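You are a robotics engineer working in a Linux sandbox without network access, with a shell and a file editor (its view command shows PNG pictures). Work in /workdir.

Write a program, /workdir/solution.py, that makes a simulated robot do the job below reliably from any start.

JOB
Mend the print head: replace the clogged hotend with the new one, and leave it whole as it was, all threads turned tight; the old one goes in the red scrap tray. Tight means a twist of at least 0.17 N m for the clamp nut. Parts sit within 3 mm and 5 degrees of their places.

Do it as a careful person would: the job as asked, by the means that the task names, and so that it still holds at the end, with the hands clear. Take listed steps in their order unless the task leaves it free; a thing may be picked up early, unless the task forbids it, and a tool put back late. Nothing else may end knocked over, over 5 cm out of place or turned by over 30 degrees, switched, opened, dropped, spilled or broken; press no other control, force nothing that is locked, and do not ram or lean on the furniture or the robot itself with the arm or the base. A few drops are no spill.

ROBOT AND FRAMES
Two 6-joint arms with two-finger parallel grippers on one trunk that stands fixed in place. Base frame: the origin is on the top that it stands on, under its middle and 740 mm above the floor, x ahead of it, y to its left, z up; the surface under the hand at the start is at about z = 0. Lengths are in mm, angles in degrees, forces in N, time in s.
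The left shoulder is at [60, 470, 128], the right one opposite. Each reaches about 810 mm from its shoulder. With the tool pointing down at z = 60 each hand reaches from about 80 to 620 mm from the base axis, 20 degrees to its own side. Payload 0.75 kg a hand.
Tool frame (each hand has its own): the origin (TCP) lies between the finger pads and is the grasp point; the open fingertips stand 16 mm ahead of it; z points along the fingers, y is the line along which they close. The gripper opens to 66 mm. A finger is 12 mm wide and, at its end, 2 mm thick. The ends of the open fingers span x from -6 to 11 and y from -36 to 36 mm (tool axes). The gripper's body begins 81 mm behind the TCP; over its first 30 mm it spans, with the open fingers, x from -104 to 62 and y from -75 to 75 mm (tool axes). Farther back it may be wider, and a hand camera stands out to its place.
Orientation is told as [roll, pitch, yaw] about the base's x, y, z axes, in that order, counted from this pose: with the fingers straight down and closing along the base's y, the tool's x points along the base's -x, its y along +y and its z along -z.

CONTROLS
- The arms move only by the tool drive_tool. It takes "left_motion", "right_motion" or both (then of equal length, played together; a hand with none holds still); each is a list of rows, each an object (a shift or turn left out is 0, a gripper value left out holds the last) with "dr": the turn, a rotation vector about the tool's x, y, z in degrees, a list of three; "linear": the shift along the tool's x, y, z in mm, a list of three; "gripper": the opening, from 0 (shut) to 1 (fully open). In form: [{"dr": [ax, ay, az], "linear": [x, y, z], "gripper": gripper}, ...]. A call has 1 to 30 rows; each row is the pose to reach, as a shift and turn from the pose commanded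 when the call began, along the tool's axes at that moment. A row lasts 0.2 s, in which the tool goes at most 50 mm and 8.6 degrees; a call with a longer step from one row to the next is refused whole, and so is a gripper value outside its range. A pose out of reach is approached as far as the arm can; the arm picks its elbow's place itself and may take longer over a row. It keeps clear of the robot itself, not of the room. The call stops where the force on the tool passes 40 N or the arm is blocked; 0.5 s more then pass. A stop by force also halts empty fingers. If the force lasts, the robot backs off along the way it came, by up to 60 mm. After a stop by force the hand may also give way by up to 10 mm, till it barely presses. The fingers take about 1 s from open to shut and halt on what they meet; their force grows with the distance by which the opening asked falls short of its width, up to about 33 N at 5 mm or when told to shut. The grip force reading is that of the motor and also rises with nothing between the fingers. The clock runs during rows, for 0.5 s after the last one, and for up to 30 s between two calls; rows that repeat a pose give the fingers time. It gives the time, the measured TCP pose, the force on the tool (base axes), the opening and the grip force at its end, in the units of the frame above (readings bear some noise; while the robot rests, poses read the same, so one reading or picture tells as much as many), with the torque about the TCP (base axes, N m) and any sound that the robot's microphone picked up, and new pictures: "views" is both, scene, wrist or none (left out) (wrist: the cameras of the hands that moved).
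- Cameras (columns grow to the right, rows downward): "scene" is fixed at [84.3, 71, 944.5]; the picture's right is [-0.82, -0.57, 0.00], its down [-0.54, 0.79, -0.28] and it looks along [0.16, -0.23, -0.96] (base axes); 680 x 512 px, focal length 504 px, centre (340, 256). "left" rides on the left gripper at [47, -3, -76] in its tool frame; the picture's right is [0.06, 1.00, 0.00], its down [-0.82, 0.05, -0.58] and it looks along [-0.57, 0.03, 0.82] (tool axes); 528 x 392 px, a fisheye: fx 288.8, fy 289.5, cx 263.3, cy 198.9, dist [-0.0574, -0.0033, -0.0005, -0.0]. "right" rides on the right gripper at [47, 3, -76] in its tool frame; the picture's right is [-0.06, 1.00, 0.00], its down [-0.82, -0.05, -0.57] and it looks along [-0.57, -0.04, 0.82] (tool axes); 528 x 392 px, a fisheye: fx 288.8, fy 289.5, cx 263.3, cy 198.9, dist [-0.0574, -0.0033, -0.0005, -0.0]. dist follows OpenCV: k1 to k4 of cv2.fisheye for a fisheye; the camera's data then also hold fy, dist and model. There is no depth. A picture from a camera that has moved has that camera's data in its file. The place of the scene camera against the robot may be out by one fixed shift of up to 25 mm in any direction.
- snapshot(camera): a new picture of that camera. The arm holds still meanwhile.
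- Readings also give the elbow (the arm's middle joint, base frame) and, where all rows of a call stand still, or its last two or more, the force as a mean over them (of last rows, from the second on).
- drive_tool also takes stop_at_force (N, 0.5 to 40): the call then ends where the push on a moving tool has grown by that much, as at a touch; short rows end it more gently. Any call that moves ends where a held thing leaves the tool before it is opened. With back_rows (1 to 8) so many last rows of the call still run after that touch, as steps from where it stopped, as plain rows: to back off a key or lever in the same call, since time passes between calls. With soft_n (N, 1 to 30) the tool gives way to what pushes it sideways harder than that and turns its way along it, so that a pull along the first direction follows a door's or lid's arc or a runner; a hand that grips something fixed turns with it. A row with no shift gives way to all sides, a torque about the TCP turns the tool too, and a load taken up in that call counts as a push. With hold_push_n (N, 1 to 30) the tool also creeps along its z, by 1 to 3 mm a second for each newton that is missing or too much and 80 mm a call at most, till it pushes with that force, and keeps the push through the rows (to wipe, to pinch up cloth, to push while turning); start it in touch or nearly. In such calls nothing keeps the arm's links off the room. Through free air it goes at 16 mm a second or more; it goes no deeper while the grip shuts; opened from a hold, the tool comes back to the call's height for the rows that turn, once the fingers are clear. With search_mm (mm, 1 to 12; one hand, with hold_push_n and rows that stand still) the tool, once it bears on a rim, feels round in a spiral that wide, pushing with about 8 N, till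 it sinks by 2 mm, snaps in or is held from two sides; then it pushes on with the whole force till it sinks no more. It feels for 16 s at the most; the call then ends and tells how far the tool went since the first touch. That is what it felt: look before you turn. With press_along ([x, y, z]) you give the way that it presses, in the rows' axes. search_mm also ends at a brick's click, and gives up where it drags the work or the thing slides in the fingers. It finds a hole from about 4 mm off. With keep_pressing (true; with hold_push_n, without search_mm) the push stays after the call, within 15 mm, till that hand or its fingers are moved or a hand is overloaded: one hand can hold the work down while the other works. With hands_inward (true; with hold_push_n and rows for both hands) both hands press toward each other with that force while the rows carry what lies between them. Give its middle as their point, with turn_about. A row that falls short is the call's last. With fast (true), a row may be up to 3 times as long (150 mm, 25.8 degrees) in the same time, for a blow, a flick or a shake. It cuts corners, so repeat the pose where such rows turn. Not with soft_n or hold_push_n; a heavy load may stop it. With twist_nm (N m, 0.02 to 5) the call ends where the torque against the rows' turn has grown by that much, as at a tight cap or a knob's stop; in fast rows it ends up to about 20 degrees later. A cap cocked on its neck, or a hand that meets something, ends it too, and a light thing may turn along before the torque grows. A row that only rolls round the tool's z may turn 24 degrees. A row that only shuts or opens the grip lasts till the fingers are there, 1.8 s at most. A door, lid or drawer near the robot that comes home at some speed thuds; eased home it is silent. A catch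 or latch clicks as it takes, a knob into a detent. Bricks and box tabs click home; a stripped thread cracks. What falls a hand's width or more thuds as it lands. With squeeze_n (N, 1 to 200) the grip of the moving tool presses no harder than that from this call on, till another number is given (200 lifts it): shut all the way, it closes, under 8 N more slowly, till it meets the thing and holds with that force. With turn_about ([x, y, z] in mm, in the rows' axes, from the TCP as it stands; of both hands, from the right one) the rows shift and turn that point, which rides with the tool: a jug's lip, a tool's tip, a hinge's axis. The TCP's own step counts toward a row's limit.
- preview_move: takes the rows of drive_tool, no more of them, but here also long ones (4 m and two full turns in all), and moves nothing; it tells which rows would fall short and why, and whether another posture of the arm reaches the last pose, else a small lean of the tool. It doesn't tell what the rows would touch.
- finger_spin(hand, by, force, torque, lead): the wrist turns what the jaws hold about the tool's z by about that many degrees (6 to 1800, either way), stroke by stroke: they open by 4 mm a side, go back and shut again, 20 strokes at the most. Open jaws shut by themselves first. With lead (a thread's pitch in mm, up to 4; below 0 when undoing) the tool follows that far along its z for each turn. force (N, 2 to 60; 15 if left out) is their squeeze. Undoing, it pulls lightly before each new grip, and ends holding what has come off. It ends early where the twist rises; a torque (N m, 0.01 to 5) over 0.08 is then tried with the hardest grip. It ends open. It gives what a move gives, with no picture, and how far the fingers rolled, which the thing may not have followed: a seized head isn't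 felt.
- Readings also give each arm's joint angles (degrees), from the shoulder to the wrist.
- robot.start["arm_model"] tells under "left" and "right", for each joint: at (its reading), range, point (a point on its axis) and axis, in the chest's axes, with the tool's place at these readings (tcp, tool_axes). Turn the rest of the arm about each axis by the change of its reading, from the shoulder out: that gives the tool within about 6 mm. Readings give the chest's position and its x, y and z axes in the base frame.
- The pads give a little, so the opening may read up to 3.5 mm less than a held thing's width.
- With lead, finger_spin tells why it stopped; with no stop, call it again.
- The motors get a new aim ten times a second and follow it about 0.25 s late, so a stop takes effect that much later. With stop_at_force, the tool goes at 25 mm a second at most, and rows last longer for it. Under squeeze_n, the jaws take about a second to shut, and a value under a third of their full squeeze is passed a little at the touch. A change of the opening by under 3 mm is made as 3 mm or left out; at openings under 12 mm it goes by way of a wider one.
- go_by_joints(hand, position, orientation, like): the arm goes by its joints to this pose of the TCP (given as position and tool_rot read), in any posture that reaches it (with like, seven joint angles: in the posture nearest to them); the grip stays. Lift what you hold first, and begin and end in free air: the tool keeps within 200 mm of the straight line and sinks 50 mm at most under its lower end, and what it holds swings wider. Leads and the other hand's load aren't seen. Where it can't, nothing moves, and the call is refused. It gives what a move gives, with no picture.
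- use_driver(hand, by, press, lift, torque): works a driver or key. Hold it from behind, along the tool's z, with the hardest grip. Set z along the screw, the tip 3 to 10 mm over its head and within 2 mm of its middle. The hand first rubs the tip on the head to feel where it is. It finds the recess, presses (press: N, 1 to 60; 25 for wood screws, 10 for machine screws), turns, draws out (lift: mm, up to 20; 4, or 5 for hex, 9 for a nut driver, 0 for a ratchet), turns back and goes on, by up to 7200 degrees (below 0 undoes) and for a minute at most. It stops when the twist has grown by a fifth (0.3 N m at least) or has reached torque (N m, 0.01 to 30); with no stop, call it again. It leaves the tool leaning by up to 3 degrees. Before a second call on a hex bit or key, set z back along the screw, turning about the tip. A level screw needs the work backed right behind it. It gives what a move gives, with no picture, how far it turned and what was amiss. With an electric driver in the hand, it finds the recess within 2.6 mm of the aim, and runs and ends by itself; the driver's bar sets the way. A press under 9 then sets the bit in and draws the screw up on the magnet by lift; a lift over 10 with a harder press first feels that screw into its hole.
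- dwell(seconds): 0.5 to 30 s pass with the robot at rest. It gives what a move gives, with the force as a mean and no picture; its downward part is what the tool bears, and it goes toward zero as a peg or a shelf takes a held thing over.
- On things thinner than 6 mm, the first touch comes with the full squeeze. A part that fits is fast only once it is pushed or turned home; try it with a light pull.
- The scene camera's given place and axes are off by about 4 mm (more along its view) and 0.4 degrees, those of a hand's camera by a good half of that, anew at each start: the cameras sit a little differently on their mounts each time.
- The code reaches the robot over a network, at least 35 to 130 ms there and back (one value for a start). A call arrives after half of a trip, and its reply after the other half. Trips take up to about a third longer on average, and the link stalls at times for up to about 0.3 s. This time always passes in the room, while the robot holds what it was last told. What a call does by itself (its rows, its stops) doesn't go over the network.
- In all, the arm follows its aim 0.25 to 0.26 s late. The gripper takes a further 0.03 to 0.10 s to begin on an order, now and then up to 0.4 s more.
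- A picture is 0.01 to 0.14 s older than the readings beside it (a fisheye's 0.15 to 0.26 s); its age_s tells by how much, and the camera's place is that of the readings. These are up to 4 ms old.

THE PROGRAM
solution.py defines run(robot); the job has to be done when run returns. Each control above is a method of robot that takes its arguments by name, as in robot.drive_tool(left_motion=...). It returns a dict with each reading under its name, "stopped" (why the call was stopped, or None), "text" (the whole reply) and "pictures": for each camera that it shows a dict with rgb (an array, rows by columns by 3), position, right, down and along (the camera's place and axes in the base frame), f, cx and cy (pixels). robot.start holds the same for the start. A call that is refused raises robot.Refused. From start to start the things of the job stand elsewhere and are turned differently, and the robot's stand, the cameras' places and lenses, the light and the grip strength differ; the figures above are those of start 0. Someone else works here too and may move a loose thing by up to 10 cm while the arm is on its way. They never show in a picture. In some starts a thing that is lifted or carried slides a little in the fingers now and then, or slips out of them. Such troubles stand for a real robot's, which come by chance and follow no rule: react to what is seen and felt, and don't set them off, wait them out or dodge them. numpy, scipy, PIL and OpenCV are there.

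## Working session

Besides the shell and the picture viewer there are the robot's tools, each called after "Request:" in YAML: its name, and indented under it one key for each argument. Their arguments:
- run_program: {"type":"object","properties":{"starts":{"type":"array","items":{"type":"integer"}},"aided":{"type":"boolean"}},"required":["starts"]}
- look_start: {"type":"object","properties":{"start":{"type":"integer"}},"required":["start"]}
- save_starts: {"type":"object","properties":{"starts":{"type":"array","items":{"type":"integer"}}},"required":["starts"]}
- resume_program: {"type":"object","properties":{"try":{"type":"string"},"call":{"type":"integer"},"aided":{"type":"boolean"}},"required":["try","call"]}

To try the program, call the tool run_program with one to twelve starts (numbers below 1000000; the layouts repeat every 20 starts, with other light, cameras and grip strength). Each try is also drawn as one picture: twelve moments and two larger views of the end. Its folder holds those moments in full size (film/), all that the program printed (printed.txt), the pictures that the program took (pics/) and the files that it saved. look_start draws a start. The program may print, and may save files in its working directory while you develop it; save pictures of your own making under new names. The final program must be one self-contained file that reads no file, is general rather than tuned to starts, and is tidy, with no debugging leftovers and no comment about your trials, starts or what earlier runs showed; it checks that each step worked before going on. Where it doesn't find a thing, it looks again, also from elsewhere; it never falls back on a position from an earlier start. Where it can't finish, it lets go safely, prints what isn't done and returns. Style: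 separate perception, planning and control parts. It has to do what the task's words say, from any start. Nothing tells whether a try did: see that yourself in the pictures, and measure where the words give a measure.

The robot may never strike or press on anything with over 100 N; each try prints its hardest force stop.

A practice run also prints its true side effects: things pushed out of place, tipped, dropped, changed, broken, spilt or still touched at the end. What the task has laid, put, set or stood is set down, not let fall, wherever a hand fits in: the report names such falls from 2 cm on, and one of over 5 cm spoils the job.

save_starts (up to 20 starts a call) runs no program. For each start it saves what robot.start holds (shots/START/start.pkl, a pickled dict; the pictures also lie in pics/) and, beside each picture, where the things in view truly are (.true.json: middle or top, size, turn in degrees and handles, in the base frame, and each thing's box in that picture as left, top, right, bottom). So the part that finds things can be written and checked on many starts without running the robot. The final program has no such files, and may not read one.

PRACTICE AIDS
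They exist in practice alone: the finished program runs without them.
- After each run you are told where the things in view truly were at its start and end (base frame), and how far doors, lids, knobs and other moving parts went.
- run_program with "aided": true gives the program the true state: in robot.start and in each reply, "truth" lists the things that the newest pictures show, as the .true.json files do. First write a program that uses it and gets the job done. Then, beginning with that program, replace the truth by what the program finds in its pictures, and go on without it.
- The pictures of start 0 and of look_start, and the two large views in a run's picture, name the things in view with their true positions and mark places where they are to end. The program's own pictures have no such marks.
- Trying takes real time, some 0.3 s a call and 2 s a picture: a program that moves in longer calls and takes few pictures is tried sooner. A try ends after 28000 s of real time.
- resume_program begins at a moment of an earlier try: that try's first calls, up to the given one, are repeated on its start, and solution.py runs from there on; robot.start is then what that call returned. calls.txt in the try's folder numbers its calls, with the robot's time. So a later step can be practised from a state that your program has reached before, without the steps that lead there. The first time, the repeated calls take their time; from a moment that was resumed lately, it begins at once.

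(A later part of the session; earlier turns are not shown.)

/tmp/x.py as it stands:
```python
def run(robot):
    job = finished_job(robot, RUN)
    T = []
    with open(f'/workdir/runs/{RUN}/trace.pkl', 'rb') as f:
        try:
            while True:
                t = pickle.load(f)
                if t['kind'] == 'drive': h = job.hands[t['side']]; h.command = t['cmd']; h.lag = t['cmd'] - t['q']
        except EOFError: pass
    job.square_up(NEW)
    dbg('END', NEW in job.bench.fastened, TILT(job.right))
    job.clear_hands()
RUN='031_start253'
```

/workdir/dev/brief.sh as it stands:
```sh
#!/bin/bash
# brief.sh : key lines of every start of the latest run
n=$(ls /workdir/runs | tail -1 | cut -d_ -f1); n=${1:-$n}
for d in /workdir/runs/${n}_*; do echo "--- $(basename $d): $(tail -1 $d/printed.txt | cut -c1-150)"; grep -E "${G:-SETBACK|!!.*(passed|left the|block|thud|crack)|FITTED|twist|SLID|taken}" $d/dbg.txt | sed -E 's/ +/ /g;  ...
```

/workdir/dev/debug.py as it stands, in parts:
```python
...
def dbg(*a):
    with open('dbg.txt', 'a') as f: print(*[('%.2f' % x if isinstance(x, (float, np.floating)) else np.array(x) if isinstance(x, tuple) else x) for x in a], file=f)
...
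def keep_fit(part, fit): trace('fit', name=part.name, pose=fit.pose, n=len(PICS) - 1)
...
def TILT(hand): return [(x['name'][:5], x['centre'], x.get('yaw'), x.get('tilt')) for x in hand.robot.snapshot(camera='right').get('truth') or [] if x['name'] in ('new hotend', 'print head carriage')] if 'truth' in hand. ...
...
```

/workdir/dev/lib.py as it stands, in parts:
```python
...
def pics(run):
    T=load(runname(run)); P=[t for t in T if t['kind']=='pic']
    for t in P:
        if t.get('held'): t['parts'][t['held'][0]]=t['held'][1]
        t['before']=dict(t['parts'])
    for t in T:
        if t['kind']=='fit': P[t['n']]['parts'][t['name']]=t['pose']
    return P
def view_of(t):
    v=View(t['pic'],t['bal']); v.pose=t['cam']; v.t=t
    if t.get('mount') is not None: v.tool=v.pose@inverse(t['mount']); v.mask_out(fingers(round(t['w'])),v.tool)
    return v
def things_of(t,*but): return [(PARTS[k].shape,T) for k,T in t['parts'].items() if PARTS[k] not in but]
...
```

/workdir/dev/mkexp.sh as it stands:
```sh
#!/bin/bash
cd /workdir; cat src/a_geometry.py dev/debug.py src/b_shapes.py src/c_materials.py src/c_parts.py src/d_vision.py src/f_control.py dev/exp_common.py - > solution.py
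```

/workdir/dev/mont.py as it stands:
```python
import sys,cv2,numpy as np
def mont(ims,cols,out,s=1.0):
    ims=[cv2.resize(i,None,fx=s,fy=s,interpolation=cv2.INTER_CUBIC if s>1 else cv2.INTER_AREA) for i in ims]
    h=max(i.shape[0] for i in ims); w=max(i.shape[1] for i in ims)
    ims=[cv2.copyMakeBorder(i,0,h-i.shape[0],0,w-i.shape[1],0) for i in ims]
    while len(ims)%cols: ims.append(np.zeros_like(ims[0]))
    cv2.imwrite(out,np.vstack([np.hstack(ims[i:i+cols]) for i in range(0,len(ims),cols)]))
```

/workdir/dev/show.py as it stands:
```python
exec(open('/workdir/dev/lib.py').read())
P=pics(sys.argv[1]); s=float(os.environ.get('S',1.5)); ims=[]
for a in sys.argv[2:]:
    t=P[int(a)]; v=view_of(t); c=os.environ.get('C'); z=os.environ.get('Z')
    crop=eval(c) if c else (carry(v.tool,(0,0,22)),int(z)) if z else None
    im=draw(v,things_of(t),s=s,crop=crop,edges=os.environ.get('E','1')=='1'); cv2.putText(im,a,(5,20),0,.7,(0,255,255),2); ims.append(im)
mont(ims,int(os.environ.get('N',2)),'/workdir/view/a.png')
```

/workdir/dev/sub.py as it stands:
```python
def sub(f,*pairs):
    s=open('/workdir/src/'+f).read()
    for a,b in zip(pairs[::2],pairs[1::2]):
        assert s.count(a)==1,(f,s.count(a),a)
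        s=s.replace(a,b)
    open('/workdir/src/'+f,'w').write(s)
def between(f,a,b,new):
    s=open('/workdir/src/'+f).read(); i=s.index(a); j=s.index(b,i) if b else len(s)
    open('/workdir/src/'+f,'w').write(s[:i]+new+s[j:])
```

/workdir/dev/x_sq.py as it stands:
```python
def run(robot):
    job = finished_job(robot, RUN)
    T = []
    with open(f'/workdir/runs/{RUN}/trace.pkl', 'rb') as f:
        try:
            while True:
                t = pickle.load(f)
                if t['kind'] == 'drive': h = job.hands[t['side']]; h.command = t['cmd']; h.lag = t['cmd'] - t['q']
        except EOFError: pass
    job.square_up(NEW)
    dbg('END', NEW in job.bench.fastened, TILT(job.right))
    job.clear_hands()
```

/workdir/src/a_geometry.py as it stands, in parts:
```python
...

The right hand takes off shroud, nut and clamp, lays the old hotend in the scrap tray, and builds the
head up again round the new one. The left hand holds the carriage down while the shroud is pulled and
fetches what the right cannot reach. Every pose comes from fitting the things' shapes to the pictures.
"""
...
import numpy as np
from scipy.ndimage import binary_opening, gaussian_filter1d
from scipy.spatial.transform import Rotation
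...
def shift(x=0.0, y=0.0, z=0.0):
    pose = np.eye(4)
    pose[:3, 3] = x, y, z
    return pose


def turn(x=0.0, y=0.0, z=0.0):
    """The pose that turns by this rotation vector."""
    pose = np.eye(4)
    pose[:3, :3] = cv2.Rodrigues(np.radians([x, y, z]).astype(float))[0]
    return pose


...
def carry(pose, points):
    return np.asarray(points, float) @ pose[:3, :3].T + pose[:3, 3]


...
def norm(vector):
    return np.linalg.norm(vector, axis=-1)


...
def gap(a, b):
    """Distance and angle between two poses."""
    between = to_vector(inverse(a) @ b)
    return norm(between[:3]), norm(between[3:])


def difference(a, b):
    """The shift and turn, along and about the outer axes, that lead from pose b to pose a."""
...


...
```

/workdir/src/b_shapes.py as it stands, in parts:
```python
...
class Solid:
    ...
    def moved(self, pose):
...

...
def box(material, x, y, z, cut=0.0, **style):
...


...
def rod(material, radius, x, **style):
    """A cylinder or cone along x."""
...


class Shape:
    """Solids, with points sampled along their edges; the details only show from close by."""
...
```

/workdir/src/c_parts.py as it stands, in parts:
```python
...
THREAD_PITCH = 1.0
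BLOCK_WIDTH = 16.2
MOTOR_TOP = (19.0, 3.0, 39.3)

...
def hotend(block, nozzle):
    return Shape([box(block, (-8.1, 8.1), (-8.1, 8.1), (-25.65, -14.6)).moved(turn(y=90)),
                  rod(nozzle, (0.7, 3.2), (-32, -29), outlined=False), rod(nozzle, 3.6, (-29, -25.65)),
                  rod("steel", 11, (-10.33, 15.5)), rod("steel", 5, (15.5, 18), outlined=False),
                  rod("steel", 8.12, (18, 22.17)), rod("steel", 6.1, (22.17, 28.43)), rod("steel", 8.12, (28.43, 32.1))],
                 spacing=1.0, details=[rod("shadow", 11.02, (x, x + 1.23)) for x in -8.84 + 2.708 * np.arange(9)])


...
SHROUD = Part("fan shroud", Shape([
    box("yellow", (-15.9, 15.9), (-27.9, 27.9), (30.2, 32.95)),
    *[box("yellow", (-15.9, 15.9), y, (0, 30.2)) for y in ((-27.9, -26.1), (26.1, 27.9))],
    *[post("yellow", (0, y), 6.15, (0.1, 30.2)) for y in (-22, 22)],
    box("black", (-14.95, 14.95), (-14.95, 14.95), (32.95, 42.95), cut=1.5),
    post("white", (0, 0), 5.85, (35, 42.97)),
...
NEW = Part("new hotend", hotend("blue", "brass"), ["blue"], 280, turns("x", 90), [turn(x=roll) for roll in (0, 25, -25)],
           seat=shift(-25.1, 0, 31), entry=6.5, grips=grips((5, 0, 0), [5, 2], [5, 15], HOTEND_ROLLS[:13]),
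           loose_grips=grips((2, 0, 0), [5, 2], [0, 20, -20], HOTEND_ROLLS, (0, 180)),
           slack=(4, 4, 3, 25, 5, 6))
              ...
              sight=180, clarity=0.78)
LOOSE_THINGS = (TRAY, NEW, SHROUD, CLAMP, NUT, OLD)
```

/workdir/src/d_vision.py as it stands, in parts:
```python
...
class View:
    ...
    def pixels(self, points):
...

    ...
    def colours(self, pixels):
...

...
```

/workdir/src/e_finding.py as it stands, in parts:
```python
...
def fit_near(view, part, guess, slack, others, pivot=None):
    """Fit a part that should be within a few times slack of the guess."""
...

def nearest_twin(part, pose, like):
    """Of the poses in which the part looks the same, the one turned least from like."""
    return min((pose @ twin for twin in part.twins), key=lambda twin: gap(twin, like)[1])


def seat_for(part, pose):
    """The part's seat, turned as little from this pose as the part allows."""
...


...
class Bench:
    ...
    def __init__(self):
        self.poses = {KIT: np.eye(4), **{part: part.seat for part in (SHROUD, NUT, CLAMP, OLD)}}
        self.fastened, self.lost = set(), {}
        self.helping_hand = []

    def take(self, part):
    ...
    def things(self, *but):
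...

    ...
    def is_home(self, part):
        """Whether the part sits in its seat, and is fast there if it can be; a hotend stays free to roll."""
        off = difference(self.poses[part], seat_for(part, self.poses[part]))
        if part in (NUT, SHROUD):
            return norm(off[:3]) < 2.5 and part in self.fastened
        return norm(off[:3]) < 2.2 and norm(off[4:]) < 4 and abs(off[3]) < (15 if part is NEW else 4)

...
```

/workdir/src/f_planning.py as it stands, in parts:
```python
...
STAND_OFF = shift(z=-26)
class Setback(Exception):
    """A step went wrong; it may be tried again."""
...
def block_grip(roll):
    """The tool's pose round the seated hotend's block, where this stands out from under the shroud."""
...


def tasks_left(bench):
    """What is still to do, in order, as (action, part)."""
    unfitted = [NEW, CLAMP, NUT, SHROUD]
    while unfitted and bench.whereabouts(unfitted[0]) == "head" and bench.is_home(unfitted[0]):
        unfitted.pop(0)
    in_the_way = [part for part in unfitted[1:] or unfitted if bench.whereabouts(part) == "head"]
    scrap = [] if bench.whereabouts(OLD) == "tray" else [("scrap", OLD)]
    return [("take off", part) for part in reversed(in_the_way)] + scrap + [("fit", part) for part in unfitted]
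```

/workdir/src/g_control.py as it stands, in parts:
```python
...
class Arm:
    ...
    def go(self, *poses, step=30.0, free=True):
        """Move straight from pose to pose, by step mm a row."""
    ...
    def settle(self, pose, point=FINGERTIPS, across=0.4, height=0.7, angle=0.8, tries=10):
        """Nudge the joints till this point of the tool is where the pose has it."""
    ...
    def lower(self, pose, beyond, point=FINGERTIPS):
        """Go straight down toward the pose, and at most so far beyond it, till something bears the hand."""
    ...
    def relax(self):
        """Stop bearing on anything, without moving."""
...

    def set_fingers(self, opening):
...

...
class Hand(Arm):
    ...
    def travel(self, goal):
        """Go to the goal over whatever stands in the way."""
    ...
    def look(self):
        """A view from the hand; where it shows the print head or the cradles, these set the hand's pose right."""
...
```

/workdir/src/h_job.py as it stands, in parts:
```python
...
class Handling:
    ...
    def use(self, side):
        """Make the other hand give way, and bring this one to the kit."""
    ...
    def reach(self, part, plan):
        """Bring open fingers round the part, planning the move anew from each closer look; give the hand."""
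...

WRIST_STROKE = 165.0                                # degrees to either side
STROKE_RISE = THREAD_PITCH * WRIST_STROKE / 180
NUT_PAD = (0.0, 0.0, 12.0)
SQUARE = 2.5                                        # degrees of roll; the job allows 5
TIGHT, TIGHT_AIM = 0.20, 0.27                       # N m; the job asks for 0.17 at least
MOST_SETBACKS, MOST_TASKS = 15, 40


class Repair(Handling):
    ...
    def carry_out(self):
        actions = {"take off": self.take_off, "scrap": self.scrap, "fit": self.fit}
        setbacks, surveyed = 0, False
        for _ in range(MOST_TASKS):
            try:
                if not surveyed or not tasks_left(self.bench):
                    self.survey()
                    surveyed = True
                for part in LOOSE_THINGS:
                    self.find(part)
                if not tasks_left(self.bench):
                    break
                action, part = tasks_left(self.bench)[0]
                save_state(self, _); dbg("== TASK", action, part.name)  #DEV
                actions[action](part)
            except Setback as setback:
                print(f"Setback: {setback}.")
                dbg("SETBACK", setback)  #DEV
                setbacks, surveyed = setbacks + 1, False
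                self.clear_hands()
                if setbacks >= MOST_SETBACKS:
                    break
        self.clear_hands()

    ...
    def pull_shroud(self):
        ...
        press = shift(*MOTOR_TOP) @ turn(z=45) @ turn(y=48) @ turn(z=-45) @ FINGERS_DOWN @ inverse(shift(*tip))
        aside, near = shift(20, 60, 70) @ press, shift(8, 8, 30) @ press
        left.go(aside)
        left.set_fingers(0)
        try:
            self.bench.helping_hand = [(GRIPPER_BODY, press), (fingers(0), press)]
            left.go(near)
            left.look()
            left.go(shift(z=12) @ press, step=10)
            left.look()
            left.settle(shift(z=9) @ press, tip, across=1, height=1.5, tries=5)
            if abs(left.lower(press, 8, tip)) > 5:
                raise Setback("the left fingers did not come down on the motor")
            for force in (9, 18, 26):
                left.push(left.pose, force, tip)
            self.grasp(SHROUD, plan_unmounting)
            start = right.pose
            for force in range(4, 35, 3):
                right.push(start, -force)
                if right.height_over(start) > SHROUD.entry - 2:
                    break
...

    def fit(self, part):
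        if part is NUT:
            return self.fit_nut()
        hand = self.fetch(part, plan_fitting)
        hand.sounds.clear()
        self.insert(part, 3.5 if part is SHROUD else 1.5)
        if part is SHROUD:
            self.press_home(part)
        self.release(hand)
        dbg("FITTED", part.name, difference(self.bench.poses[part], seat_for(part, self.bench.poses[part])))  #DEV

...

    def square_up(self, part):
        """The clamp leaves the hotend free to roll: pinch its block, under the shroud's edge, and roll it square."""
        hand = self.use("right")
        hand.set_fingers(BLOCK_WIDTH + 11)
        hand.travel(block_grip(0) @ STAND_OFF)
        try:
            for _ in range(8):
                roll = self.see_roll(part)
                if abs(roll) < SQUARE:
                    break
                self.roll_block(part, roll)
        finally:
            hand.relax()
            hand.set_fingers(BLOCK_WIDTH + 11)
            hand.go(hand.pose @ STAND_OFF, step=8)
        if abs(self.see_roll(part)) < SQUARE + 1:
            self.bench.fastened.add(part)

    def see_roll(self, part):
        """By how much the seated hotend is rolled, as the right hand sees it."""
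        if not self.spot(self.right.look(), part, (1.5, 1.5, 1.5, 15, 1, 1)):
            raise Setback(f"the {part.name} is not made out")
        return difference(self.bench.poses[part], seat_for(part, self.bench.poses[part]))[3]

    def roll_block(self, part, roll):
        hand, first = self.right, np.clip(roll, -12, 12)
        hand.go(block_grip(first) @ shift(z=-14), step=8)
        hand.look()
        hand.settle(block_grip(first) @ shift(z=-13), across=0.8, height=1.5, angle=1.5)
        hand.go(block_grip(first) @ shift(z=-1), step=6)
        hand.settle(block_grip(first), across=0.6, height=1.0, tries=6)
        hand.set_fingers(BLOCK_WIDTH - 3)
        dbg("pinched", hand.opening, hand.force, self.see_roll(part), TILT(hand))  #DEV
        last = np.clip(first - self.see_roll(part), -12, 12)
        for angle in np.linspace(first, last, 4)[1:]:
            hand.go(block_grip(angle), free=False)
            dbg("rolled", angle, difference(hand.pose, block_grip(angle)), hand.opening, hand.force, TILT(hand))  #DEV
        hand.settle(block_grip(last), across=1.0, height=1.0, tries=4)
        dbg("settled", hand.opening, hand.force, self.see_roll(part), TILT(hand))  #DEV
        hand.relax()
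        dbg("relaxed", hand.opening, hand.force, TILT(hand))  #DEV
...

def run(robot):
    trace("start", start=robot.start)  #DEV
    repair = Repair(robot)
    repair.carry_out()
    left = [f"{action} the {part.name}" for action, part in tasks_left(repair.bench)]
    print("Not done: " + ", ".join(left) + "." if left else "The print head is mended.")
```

View /workdir/view/a.png

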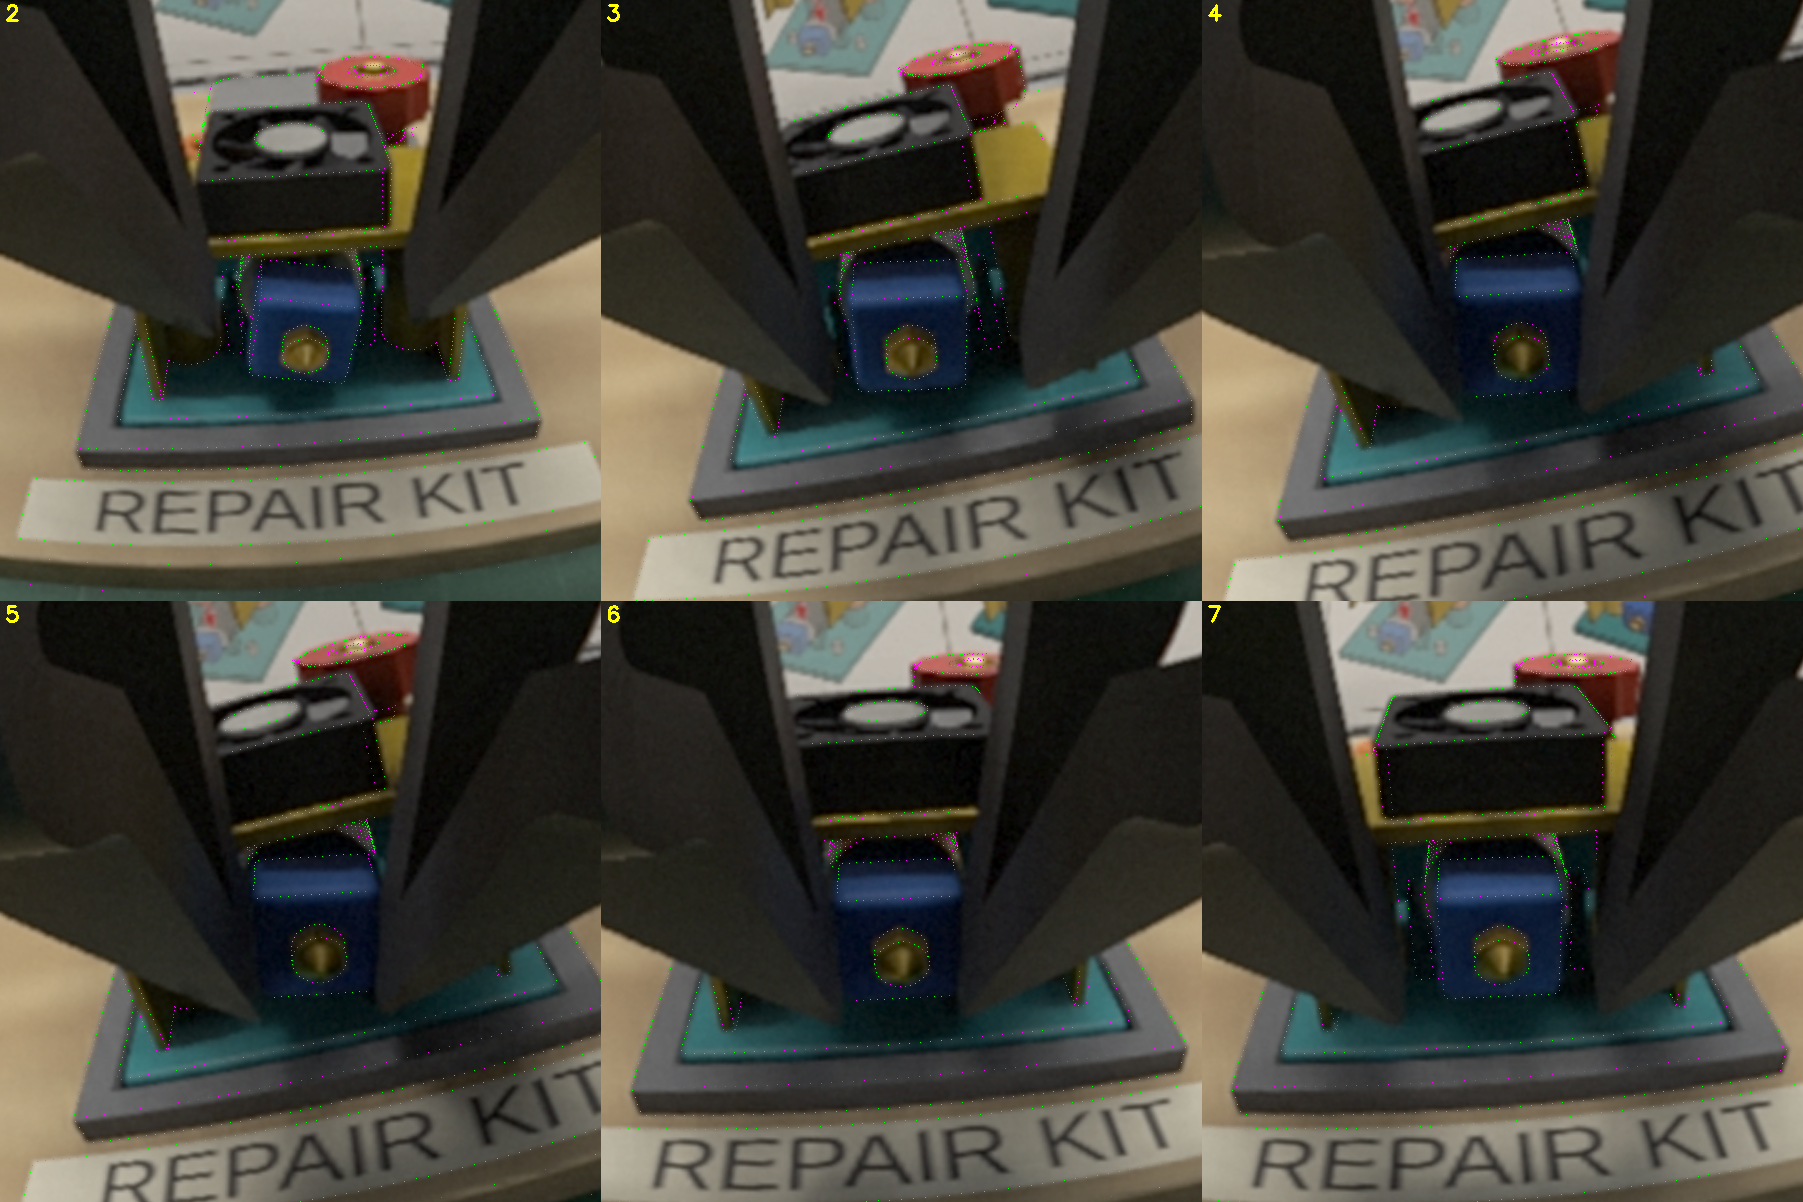

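```bash
cd /workdir && cat > /tmp/e.py <<'EOF'
exec(open('/workdir/dev/sub.py').read())
between('h_job.py', '    def square_up(self, part):', 'def run(robot)', '''    def square_up(self, part):
        """The clamp leaves the hotend free to roll, so its block is set square last of all."""
        hand = self.use("right")
        hand.set_fingers(BLOCK_WIDTH + 11)
        hand.travel(block_grip(0) @ STAND_OFF)
        try:
            for _ in range(6):
                roll = self.see_roll()
                if abs(roll) < SQUARE_AIM:
                    break
                first = np.clip(roll, -BLOCK_STROKE, BLOCK_STROKE)
                self.roll_block(first, np.clip(first - roll, -BLOCK_STROKE, BLOCK_STROKE))
        finally:
            hand.go(hand.pose @ STAND_OFF, step=8)
        if abs(self.see_roll()) > SQUARE:
            raise Setback(f"the {part.name} does not stay square")
        self.bench.squared = True

    def see_roll(self):
        """By how much the seated hotend is rolled, as the right hand sees it."""
        fit = fit_near(self.right.look(), BLOCK, NEW.seat, BLOCK.slack, self.bench.things(NEW))
        if not fit:
            raise Setback(f"the {BLOCK.name} is not made out")
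        dbg("ROLL", fit.merit, difference(fit.pose, seat_for(NEW, fit.pose)), TILT(self.right)); keep_fit(NEW, fit)  #DEV
        return difference(fit.pose, seat_for(NEW, fit.pose))[3]

    def roll_block(self, first, last):
        """Pinch the block with the hand rolled by first, roll on to last, and let go."""
        hand = self.right
        hand.go(block_grip(first) @ shift(z=-14), step=8)
        hand.look()
        hand.settle(block_grip(first) @ shift(z=-13), across=0.8, height=1.5, angle=1.5)
        hand.go(block_grip(first) @ shift(z=-1), step=6)
        hand.settle(block_grip(first), across=0.6, height=1.0, tries=6)
        try:
            hand.set_fingers(BLOCK_WIDTH - 3)
            for roll in np.linspace(first, last, int(abs(first - last) / 4) + 2)[1:]:
                hand.go(block_grip(roll), free=False)
                dbg("   rolled", roll, difference(hand.pose, block_grip(roll)), hand.opening, hand.force)  #DEV
            hand.settle(block_grip(last), across=1.0, height=1.0, tries=4)
        finally:
            hand.relax()
            hand.set_fingers(BLOCK_WIDTH + 11)


''')
sub('h_job.py', '''SQUARE = 2.5                                        # degrees of roll; the job allows 5
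TIGHT, TIGHT_AIM = 0.20, 0.27                       # N m; the job asks for 0.17 at least
''', '''TIGHT, TIGHT_AIM = 0.20, 0.27                       # N m; the job asks for 0.17 at least
SQUARE, SQUARE_AIM = 3.5, 2.5                       # degrees of the hotend's roll; the job allows 5
''', 'WRIST_STROKE = 165.0                                # degrees to either side', 'WRIST_STROKE, BLOCK_STROKE = 165.0, 12.0            # degrees to either side',
'"fit": self.fit}', '"fit": self.fit, "square up": self.square_up}',
'''    def fit(self, part):
''', '''    def fit(self, part):
        self.bench.squared = False
''')
sub('c_parts.py', 'LOOSE_THINGS =', '''BLOCK = replace(NEW, name="heater block", shape=Shape(NEW.shape.solids[:3], spacing=0.5), slack=(1.5, 1.5, 1.5, 25, 1, 1))
LOOSE_THINGS =''')
sub('e_finding.py', '''        self.helping_hand = []
''', '''        self.helping_hand, self.squared = [], False
''', "norm(off[4:]) < 4 and abs(off[3]) < (15 if part is NEW else 4)", "norm(off[4:]) < 4 and (part is NEW or abs(off[3]) < 4)")
sub('f_planning.py', '''    return [("take off", part) for part in reversed(in_the_way)] + scrap + [("fit", part) for part in unfitted]''',
'''    build = [("fit", part) for part in unfitted] + ([] if bench.squared else [("square up", NEW)])
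    return [("take off", part) for part in reversed(in_the_way)] + scrap + build''')
sub('a_geometry.py', '''lays the old hotend in the scrap tray, and builds the
head up again round the new one. The left hand holds the carriage down while the shroud is pulled and
fetches what the right cannot reach. Every pose comes from fitting the things' shapes to the pictures.''',
'''lays the old hotend in the scrap tray, builds the head
up again round the new one, and sets that square. The left hand holds the carriage down while the shroud
is pulled and fetches what the right cannot reach. Every pose comes from fitting the things' shapes to
the pictures.''')
EOF
python3 /tmp/e.py; sed -i 's/NEW in job.bench.fastened/job.bench.squared/' dev/x_sq.py; (cat dev/x_sq.py; echo "    robot.dwell(seconds=30); job.right.arrive(); dbg('LATER', TILT(job.right))"; echo "RUN='031_start231'") > /tmp/x.py; dev/build.sh /tmp/x.py; grep -v merits runs/031_start165/dbg.txt | grep -B14 -A3 -m1 SETBACK | sed -E 's/ +/ /g' | cut -c1-150;  grep -v merits runs/031_start276/dbg.txt | grep -B8 -m1 SETBACK | sed -E 's/ +/ /g' | cut -c1-150
```

```text
2023 solution.py
state 0 t 7.00
== TASK take off fan shroud
 look left 1 t 25.60 0.62 415.51 [-13.14 -1.86 2.35 0.16 -0.52 2.5 ]
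mount 0.66 [ 0.6 -0.17 1.49 0.21 -0.09 0.07]
mount 0.66 [ 0.59 -0. 1.13 0.27 -0.08 0.09]
 look left 2 t 38.00 0.65 421.77 [-0.39 -0.88 -2.08 -0.18 -0.21 -0.14]
 look left 3 t 43.40 0.58 133.51 [ 0.14 1.12 0.43 0.37 -0.96 0.58]
 look left 4 t 44.90 0.59 116.01 [0.03 0.93 0.44 0. 0.15 0.16]
 settle 0 [ 0.45 -0.5 0.01 -0.47 -0.44 -0.16]
 lower 6.48 [ 0.86 -0.61 6.24 0.33 0.17 0.52] [0.8 0.6 2.2]
 lower 3.74 [ 0.26 -0.64 5.08 0.37 0.37 0.62] [1.7 0.1 2.7]
 lower 2.24 [-0.05 -0.87 5.13 0.22 0.5 0.62] [-1.7 2.3 4.2]
 lower 0.74 [-0.55 -1.94 4.95 0.02 0.85 0.77] [-0.8 2.2 4.8]
 lower -0.76 [-1.19 -2.03 5.12 -0. 1.16 0.72] [-0.8 2.4 5.5]
SETBACK the left fingers did not come down on the motor
 scene 5
 spot scrap tray 0.58 44.67 [ -11.39 -189.34 11.2 0.09 0.6 179.92]
 spot new hotend 0.56 50.15 [-44.57 94.55 18.11 -3.07 2.02 -45.21]
 look left 2 t 38.70 0.63 399.65 [ 2.9 -2.89 -2.09 -0.11 -0.24 0.07]
 look left 3 t 46.60 0.62 149.76 [ 0.99 1.08 0.09 0.56 -1.03 0.84]
 look left 4 t 48.20 0.60 126.84 [-1.24 1.42 0.98 0.16 -0.2 -0.12]
 settle 2 [-0.36 0.38 0.94 0.01 -0.12 0.06]
 lower 5.56 [ 0.25 0.19 6.66 0.18 0.19 -0.16] [-1.5 1.3 1.3]
 lower 4.06 [ 0.11 -0.36 5.9 0.11 0.31 -0.02] [-1.9 1.8 3.5]
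 lower 2.56 [-0.03 -0.71 5.95 0.06 0.52 0.14] [-0.7 1.4 3.4]
 lower 1.06 [-0.41 -1.56 6.02 -0.15 0.77 0.19] [-1. 2.4 5.1]
SETBACK the left fingers did not come down on the motor
```

Request:
resume_program:
  try: "031_start231"
  call: 614
  aided: true

```text
start 231: the program crashed; ended at 842 s after 57 calls; force stops 0; side effects: none; picture: runs/033_start231/film.png
truly, at the start (base frame, mm): new hotend middle [192.0, 22.0, 13.0], turned 45.0 degrees; hotend clamp middle [290.0, -55.0, 38.0], turned -90.0 degrees; clamp nut middle [290.0, -73.0, 52.0], turned -90.0 degrees; fan shroud middle [259.0, -55.0, 37.0], turned -90.0 degrees; clogged hotend middle [265.0, -55.0, 31.0], turned -90.0 degrees; red scrap tray top [280.0, -245.0, 13.0], turned -90.0 degrees; print head carriage middle [297.0, -55.0, 30.0], turned -90.0 degrees; repair kit board middle [320.0, -55.0, 8.0], turned -90.0 degrees; red scrap tray middle [280.0, -245.0, 20.0], turned -90.0 degrees; print head leaflet middle [557.0, -259.0, 133.0], turned -87.0 degrees; yellow towel middle [375.0, 439.0, 25.0], its own corners [[405.0, 539.0, 8.0], [305.0, 458.0, 1.0], [349.0, 318.0, 3.0], [424.0, 486.0, 15.0]], 20% lying open
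truly, at the end (base frame, mm): new hotend middle [265.0, -53.0, 31.0], turned -90.0 degrees; hotend clamp middle [291.0, -54.0, 38.0], turned -90.0 degrees; clamp nut middle [291.0, -72.0, 52.0], turned 42.0 degrees; fan shroud middle [260.0, -54.0, 37.0], turned -90.0 degrees; clogged hotend middle [281.0, -239.0, 24.0], turned -90.0 degrees; red scrap tray top [280.0, -243.0, 13.0], turned -90.0 degrees; print head carriage middle [298.0, -54.0, 30.0], turned -90.0 degrees; repair kit board middle [320.0, -53.0, 8.0], turned -90.0 degrees; red scrap tray middle [280.0, -243.0, 20.0], turned -90.0 degrees; yellow towel middle [375.0, 439.0, 25.0], its own corners [[405.0, 539.0, 8.0], [305.0, 458.0, 1.0], [349.0, 318.0, 3.0], [424.0, 486.0, 15.0]], 20% lying open; print head leaflet middle [557.0, -259.0, 133.0], turned -87.0 degrees
Traceback (most recent call last):
  File "solution.py", line 2019, in run
    job.square_up(NEW)
    ~~~~~~~~~~~~~^^^^^
  File "solution.py", line 1919, in square_up
    raise Setback(f"the {part.name} does not stay square")
<run_path>.Setback: the new hotend does not stay square
```

```bash
cd /workdir && grep -v merits runs/033_start231/dbg.txt | sed -E 's/ +/ /g' | cut -c1-200
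```

```text
 look right 0 t 797.10 0.66 340.70 [-0.76 -0.56 0.26 -0.06 0.62 -0.03]
 look right 1 t 799.50 0.68 382.11 [-1.17 0.02 -0.45 0.03 0.36 -0.03]
 look right 2 t 803.70 0.52 289.57 [-1.07 -0.72 1. 0.41 0.15 0.04]
ROLL 0.38 [ 1.09 -0.04 -0.4 -25.98 -0.71 -0.52] [('new h', [265.0, -53.0, 31.0], -91.0, 27), ('print', [298.0, -53.0, 30.0], -90.0, 0)]
 look right 3 t 805.30 0.54 227.21 [-0.2 0.75 0.08 0.53 -0.25 0.14]
 settle 3 [-0.33 -0. -0.3 -0.4 -0.01 -0.13]
 settle 5 [-0.63 0.8 1.38 0.27 0.16 0.14]
 rolled -8.57 [-0.47 0.85 -1.35 -0.54 -0.21 -0.06] 16.30 [-0.9 1.6 2.4]
 rolled -5.14 [-0.15 0.87 -1.27 -0.06 0.01 -0.05] 16.30 [0.5 2.3 1.9]
 rolled -1.71 [ 0.3 0.86 -1.32 -0.28 0.04 0.01] 16.30 [0.8 2.5 0.7]
 rolled 1.71 [-0.24 0.37 -1.16 0.01 0.28 0.27] 16.30 [-0.2 4.1 0.1]
 rolled 5.14 [-0.26 0.39 -0.96 -0.07 0.12 0.04] 16.30 [0.7 4. 0.4]
 rolled 8.57 [-0.32 0.1 -0.83 -0.16 -0.06 -0.19] 16.30 [-0.4 4. 0.3]
 rolled 12.00 [-0.04 -1.05 -0.45 0.24 0.1 0.11] 16.10 [ 1.1 4.2 -0.1]
 settle 0 [ 0.06 0.99 0.44 -0.24 -0.1 -0.11]
 look right 4 t 824.70 0.50 259.00 [-0.3 -0.3 0.15 0.01 0.09 -0.01]
ROLL 0.33 [ 1.13 0.03 -0.48 8.34 -0.7 -0.1 ] [('new h', [265.0, -53.0, 31.0], -90.0, 9), ('print', [298.0, -54.0, 30.0], -90.0, 0)]
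 look right 5 t 826.20 0.53 286.22 [ 0.47 0.24 -0.02 -0.06 0.12 -0.03]
 settle 3 [-0.31 -0.38 -0.79 -0.72 -0.18 -0.66]
 settle 2 [-0.51 0.24 -0.88 0. 0.13 0.28]
 rolled 5.56 [ 0.55 -1.58 0.56 0.03 -0.07 -0.15] 16.10 [-0.2 -2.3 0.6]
 rolled 2.78 [ 0.43 -1.13 0.58 0.13 0.04 -0.36] 16.10 [-0.8 -4.1 0.2]
 rolled 0.00 [ 0.51 -1.01 0.74 0.33 0.06 -0.12] 16.10 [ 0.9 -2.5 -0.4]
 settle 1 [-0.4 0.44 -0.34 -0.33 -0.07 0.12]
 look right 6 t 839.20 0.54 251.62 [-0.06 0.03 -0.11 0.03 -0.25 0.04]
ROLL 0.32 [ 0.98 -0.3 -0.16 0.88 -0.6 0.1 ] [('new h', [265.0, -53.0, 31.0], -90.0, 1), ('print', [298.0, -54.0, 30.0], -90.0, 0)]
 look right 7 t 841.20 0.53 290.36 [ 0.09 0.05 0.02 0.09 0.17 -0. ]
ROLL 0.35 [-0.13 0.01 0.4 4.77 -0.57 0.74] [('new h', [265.0, -53.0, 31.0], -90.0, 1), ('print', [298.0, -54.0, 30.0], -90.0, 0)]
```

```bash
cd /workdir && for d in runs/03[01]_*; do echo $(basename $d) $(grep -v merits $d/dbg.txt | grep -B1 -A2 -m1 "push 9" | sed -E 's/ +/ /g; s/\[ /[/g' | awk 'NR==1||NR==4{print $1,$3,$4,$5,$9,$10,$11}'); done; S=6 N=3 C="((-48,0,31),50)" python3 dev/show.py - 2 6 7
```

```text
030_start29 lower [-0.62 -1.11 3.78 [-0.9 1.4 4.9] push [0.1 1.14 -0.09 [0.1 -4.5 30.
030_start32 lower [-1.75 -1.35 3.83 ] [-2.8 2.4 push [-0.35 0.97 -0.4 [1.8 -6.3 28.8]
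030_start40 lower [-2.05 -1.42 4.26 [-3.2 3.5 5.3] push [-0.36 0.1 -0.26 [2.1 -6.2 29.6]
030_start43
030_start50 lower [-0.54 -1.61 3.82 [-3. 2. 4.5] push [-0.09 0.28 -0.27 [-1. -1.9 31.9]
030_start59 lower [1.37 -1.05 3.72 ] [-0.5 0.2 push [-0.24 0.47 -0.45 [2.6 -8.7 27.8]
030_start74 lower [-0.04 -2.37 3.81 [-2.1 3. 6. push [-0.01 1. -0.48 [1.1 -3.8 28.6]
030_start95 lower [-0.85 -1.46 3.18 [-2.5 4.5 5.5] push [-0.32 0.82 -0.27 [-0.5 -0.1 26.6]
031_start123 lower [0.88 -0.98 3.55 [-2.1 1.6 3.6] push [0. 0.26 -0.77 [2.8 -9.3 26.4]
031_start144
031_start165 lower [-0.34 -1.3 4.91 [-2.2 2.7 4.6] push [-0.15 0.75 -0.34 [0.4 -3.2 30.9]
031_start186 lower [-0.13 -0.83 4.27 [-2.2 2.5 5.3] push [-0.22 2. -0.24 [0.1 -3.9 29.8]
031_start207 lower [-1.01 -1.61 3.63 [-2.6 4. 5.2] push [-0.04 0.99 -0.15 [-0.3 -4.6 28.9]
031_start231 lower [-0.55 -0.64 4.35 [-2.8 2.8 4.9] push [-0.16 0.78 -0.46 [1.7 -5.4 29.5]
031_start253 lower [0.97 -1.84 4.5 [-1.5 1.3 4.9] push [-0.04 1.28 -0.49 [1.4 -5.8 27.2]
031_start276 lower [-0.36 -0.84 4.33 [-2.1 1.9 5.7] push [-0.19 0.79 -0.47 [1.2 -7.3 27.1]
031_start298 lower [-0.74 -1.22 4.88 [-2.2 3.3 4.5] push [-0.13 0.2 -0.26 [-1.1 -1.7 30.4]
031_start43 lower [0.44 -2.08 4.01 [2. -3.5 1.9] push [0.01 0.11 -0.47 [-1.1 -1.1 32.3]
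031_start61 lower [0.13 -1.27 3.16 [-3.2 3. 6.5] push [-0.31 0.93 -0.3 [2.1 -5.5 29.1]
031_start82 lower [0.95 -2.3 3.93 [-2.6 2.8 4.8] push [-0.09 0.15 -0.25 [-1.4 -1. 31.4]
```

View /workdir/view/a.png

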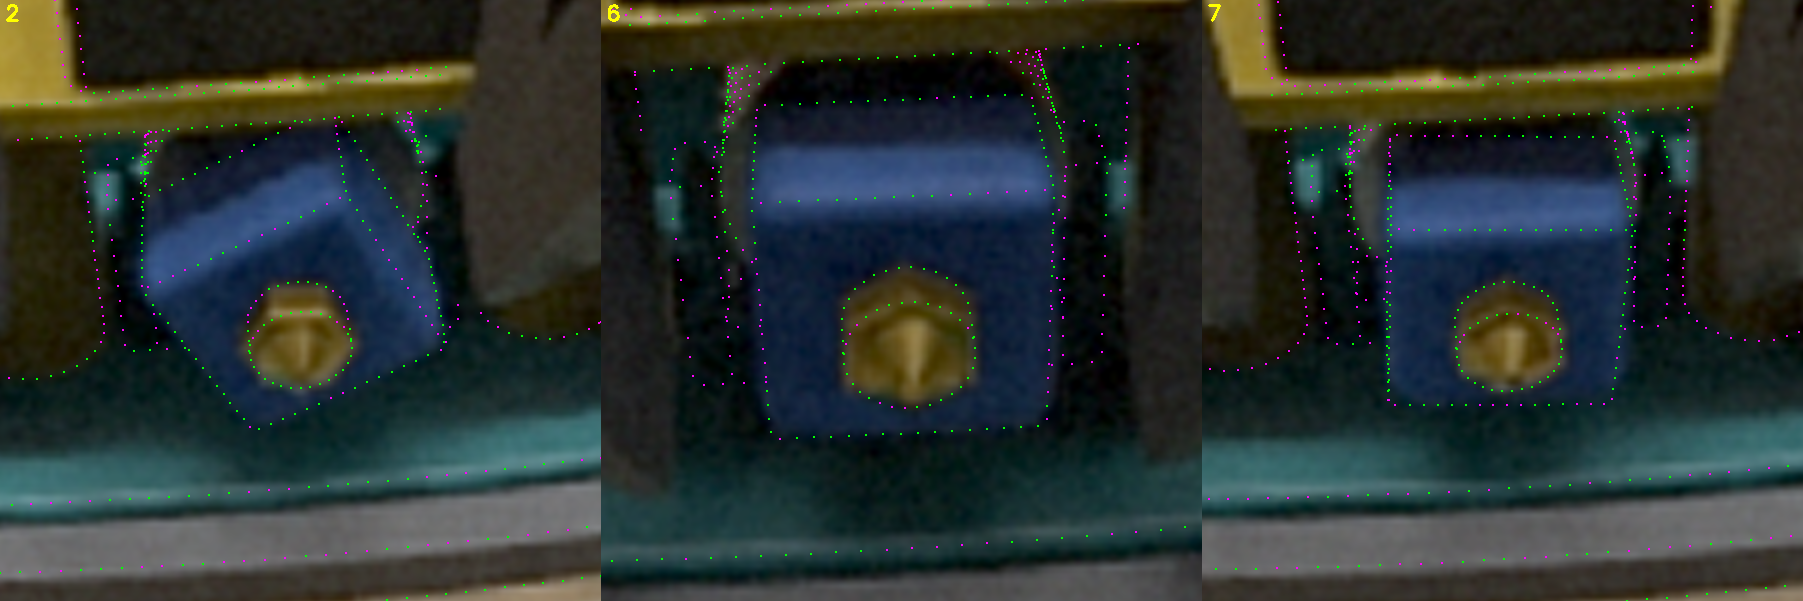

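```bash
cd /workdir && cat src/b_shapes.py
```

```text
# =============================================================================
# Shapes: every thing is drawn as a few convex solids
# =============================================================================


class Solid:
    """A convex solid between two matching polygons."""

    def __init__(self, material, foot, top, smooth=False, outlined=True):
        foot, top = np.asarray(foot, float), np.asarray(top, float)
        self.material, self.smooth, self.outlined = material, smooth, outlined
        self.corners = np.vstack([foot, top])
        self.middle = self.corners.mean(0)
        self.radius = norm(self.corners - self.middle).max()
        foot_next, top_next = np.roll(foot, -1, 0), np.roll(top, -1, 0)
        normals = unit(np.vstack([np.cross(top_next - foot, top - foot_next),
                                  np.cross(foot, foot_next).sum(0), np.cross(top, top_next).sum(0)]))
        anchors = np.vstack([(foot + foot_next + top + top_next) / 4, foot.mean(0), top.mean(0)])
        self.normals = normals * np.sign(((anchors - self.middle) * normals).sum(1))[:, None]
        self.offsets = (self.normals * anchors).sum(1)
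        n = len(foot)
        side = np.arange(n)
        self.starts = np.vstack([foot, top, foot])
        self.ends = np.vstack([foot_next, top_next, top])
        self.faces = np.c_[np.r_[side, side, side], np.r_[[n] * n, [n + 1] * n, np.roll(side, 1)]]
        self.sharp = np.r_[[True] * (2 * n), [not smooth] * n]
        rings = [ring[::4] if smooth else np.vstack([ring, (ring + np.roll(ring, 1, 0)) / 2]) for ring in (foot, top)]
        self.skin = np.linspace(*rings, 6).reshape(-1, 3)

    def moved(self, pose):
        return Solid(self.material, *np.split(carry(pose, self.corners), 2), self.smooth, self.outlined)

    def hit(self, origin, rays):
        """How far each ray goes till it enters the solid, and by which face."""
        rate = rays @ self.normals.T
        rate[np.abs(rate) < 1e-9] = 1e-9
        reach = (self.offsets - self.normals @ origin) / rate
        entries = np.where(rate < 0, reach, -np.inf)
        entry = entries.max(1)
        leave = np.where(rate > 0, reach, np.inf).min(1)
        return np.where((entry < leave) & (entry > 0), entry, np.inf), entries.argmax(1)


def slab(material, outline, z, **style):
    return Solid(material, *[[(x, y, level) for x, y in outline] for level in z], **style)


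def oblong(x, y, cut=0.0):
    """A rectangle's outline; its corners may be cut off."""
    (x0, x1), (y0, y1) = x, y
    if not cut:
        return [(x0, y0), (x1, y0), (x1, y1), (x0, y1)]
    return [(x0, y0 + cut), (x0 + cut, y0), (x1 - cut, y0), (x1, y0 + cut),
            (x1, y1 - cut), (x1 - cut, y1), (x0 + cut, y1), (x0, y1 - cut)]


def box(material, x, y, z, cut=0.0, **style):
    return slab(material, oblong(x, y, cut), z, **style)


def circle(radius, sides=32):
    angles = np.arange(sides) * 2 * np.pi / sides
    return radius * np.c_[np.cos(angles), np.sin(angles)]


def post(material, middle, radius, z, **style):
    """An upright cylinder, or with two radii a cone."""
    ends = [[(x, y, level) for x, y in circle(r) + middle] for r, level in zip(np.broadcast_to(radius, 2), z)]
    return Solid(material, *ends, smooth=True, **style)


def rod(material, radius, x, **style):
    """A cylinder or cone along x."""
    ends = [[(place, y, z) for y, z in circle(r)] for r, place in zip(np.broadcast_to(radius, 2), x)]
    return Solid(material, *ends, smooth=True, **style)


class Shape:
    """Solids, with points sampled along their edges; the details only show from close by."""

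    def __init__(self, solids, spacing=1.5, details=()):
        self.solids = solids
        self.detailed = Shape(solids + details, spacing) if details else self
        self.corners = np.vstack([solid.corners for solid in solids])
        self.skin = np.vstack([solid.skin for solid in solids])
        columns = []
        for index, solid in enumerate(solids):
            if not solid.outlined:
                continue
            spans = solid.ends - solid.starts
            counts = np.clip(np.round(norm(spans) / spacing), 1, 90).astype(int)
            edge = np.repeat(np.arange(len(counts)), counts)
            part = np.concatenate([(np.arange(count) + 0.5) / count for count in counts])
            weight = np.minimum(norm(spans) / counts / spacing, 1.0)
            columns.append((solid.starts[edge] + part[:, None] * spans[edge], unit(spans)[edge],
                            solid.normals[solid.faces[edge]], solid.sharp[edge], weight[edge]))
        self.points, self.tangents, self.sides, self.sharp, self.weights = map(np.concatenate, zip(*columns))
```

```bash
cd /workdir && cat > dev/t_roll2.py <<'EOF'
exec(open('/workdir/dev/lib.py').read())
from scipy.ndimage import gaussian_filter
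def est(view, pose, lo=5.5, hi=10, s=2, power=2):
    y, z = np.meshgrid(*[np.arange(-12, 12.1, 0.25)] * 2)
    face = view.colours(view.pixels(carry(pose, (-25.65, 0, 0)) + np.stack([0 * y, y, z], -1)))
    slope = gaussian_filter(face, (s, s, 0), (0, 1, 0)) + 1j * gaussian_filter(face, (s, s, 0), (1, 0, 0))
    slope = slope[(np.hypot(y, z) > lo) & (np.hypot(y, z) < hi)]
    return np.degrees(np.angle(np.sum(slope ** 4 / np.abs(slope) ** (4 - power)))) / 4
for run in sys.argv[1:]:
    P=pics(run)
    for i,t in enumerate(P):
        if t['side']!='right': continue
        v=view_of(t)
        if gap(v.tool,block_grip(0))[0]>35 or gap(v.tool,block_grip(0))[1]>14 or SHROUD.name not in t['parts'] or NEW.name not in t['parts'] or t['parts'][NEW.name][2,3]<28: continue
        f=fit_near(v,BLOCK,NEW.seat,BLOCK.slack,things_of(t,NEW))
        tr=[x.get('tilt') for x in (t.get('truth') or []) if x['name']==NEW.name]
        print(run,i,tr,'edge %.1f'%difference(f.pose,seat_for(NEW,f.pose))[3] if f else None,np.array([est(v,NEW.seat,**k) for k in ({},dict(power=4),dict(s=3),dict(s=3,power=4),dict(hi=9,power=4),dict(hi=11.5,power=4))]).round(1))
EOF
python3 dev/t_roll2.py 032_start253 033_start231
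```

```text
032_start253 2 [9] edge 11.7 [ 9.3 10.2  9.4 10.5 11.7  9.2]
032_start253 3 [9] edge 9.8 [8.4 9.  8.  8.6 9.7 8.9]
032_start253 4 [12] edge 11.1 [14.5 14.6 14.9 14.7 14.4 12.8]
032_start253 5 [12] edge 11.4 [14.8 14.7 15.2 14.9 14.7 13. ]
032_start253 6 [1] edge 1.1 [-0.3 -0.4 -0.1 -0.3 -0.2  1.5]
032_start253 7 [2] edge 2.0 [0.8 0.3 0.7 0.4 0.  2.5]
032_start253 8 [2] edge 1.9 [1.  0.8 0.7 0.7 1.8 2. ]
033_start231 2 [27] edge -26.0 [-24.5 -23.7 -24.4 -24.1 -28.  -20.3]
033_start231 3 [27] edge -27.7 [-23.3 -22.1 -22.9 -21.9 -24.  -21.3]
033_start231 4 [9] edge 8.3 [10.9 11.1 11.3 11.3 11.5 11. ]
033_start231 5 [9] edge 8.6 [ 8.9 10.   8.6  9.5 11.   9.7]
033_start231 6 [1] edge 0.9 [1.5 1.5 1.6 1.5 0.8 1.9]
033_start231 7 [1] edge 4.8 [ 0.4  0.3  0.6  0.6 -0.1 -0.3]
```

```bash
cd /workdir && cat > /tmp/e.py <<'EOF'
exec(open('/workdir/dev/sub.py').read())
between('h_job.py', '    def see_roll(self):', '    def roll_block', '''    def see_roll(self):
        roll = hotend_roll(self.right.look_at_head())
        dbg("ROLL", roll, TILT(self.right))  #DEV
        return roll

''')
sub('c_parts.py', '''BLOCK = replace(NEW, name="heater block", shape=Shape(NEW.shape.solids[:3], spacing=0.5), slack=(1.5, 1.5, 1.5, 25, 1, 1))
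''', '', 'BLOCK_WIDTH = 16.2\n', 'BLOCK_WIDTH, BLOCK_END = 16.2, -25.65\n',
'''    return Shape([box(block, (-8.1, 8.1), (-8.1, 8.1), (-25.65, -14.6)).moved(turn(y=90)),
                  rod(nozzle, (0.7, 3.2), (-32, -29), outlined=False), rod(nozzle, 3.6, (-29, -25.65)),''',
'''    sides = (-BLOCK_WIDTH / 2, BLOCK_WIDTH / 2)
    return Shape([box(block, sides, sides, (BLOCK_END, -14.6)).moved(turn(y=90)),
                  rod(nozzle, (0.7, 3.2), (-32, -29), outlined=False), rod(nozzle, 3.6, (-29, BLOCK_END)),''')
sub('e_finding.py', 'def nearest_twin(', '''def hotend_roll(view):
    """By how much the seated hotend is rolled, from the way that the edges run round its block's square end."""
    y, z = np.meshgrid(*[np.linspace(-12, 12, 97)] * 2)
    face = view.colours(view.pixels(carry(NEW.seat, np.stack([np.full_like(y, BLOCK_END), y, z], -1))))
    slopes = gaussian_filter(face, (2, 2, 0), (0, 1, 0)) + 1j * gaussian_filter(face, (2, 2, 0), (1, 0, 0))
    slopes = slopes[np.abs(np.hypot(y, z) - 7.8) < 2.3]
    return np.angle(np.sum(np.abs(slopes) ** 2 * np.exp(4j * np.angle(slopes))), deg=True) / 4


def nearest_twin(''')
sub('a_geometry.py', 'binary_opening, gaussian_filter1d', 'binary_opening, gaussian_filter, gaussian_filter1d')
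sub('h_job.py', '''        roll = hotend_roll(self.right.look_at_head())
        dbg("ROLL", roll, TILT(self.right))  #DEV
        return roll
''', '''        view = self.right.look()
        if not view.sees_kit:
            raise Setback("the print head is not made out")
        dbg("ROLL", hotend_roll(view), TILT(self.right))  #DEV
        return hotend_roll(view)
''', '''            left.go(shift(z=12) @ press, step=10)
            left.look()
            left.settle(shift(z=9) @ press, tip, across=1, height=1.5, tries=5)
            if abs(left.lower(press, 8, tip)) > 5:
''', '''            left.go(shift(z=14) @ press, step=10)
            left.look()
            left.settle(shift(z=11) @ press, tip, across=1, height=1.5, tries=5)
            if not 0 < left.lower(press, 6, tip) < 8:
''')
EOF
python3 /tmp/e.py; sed -i 's/FITTED|twist/FITTED|ROLL|twist/' dev/brief.sh; (cat dev/x_sq.py; echo "    robot.dwell(seconds=30); job.right.arrive(); dbg('LATER', TILT(job.right))"; echo "RUN='031_start231'") > /tmp/x.py; dev/build.sh /tmp/x.py
```

```text
2031 solution.py
```

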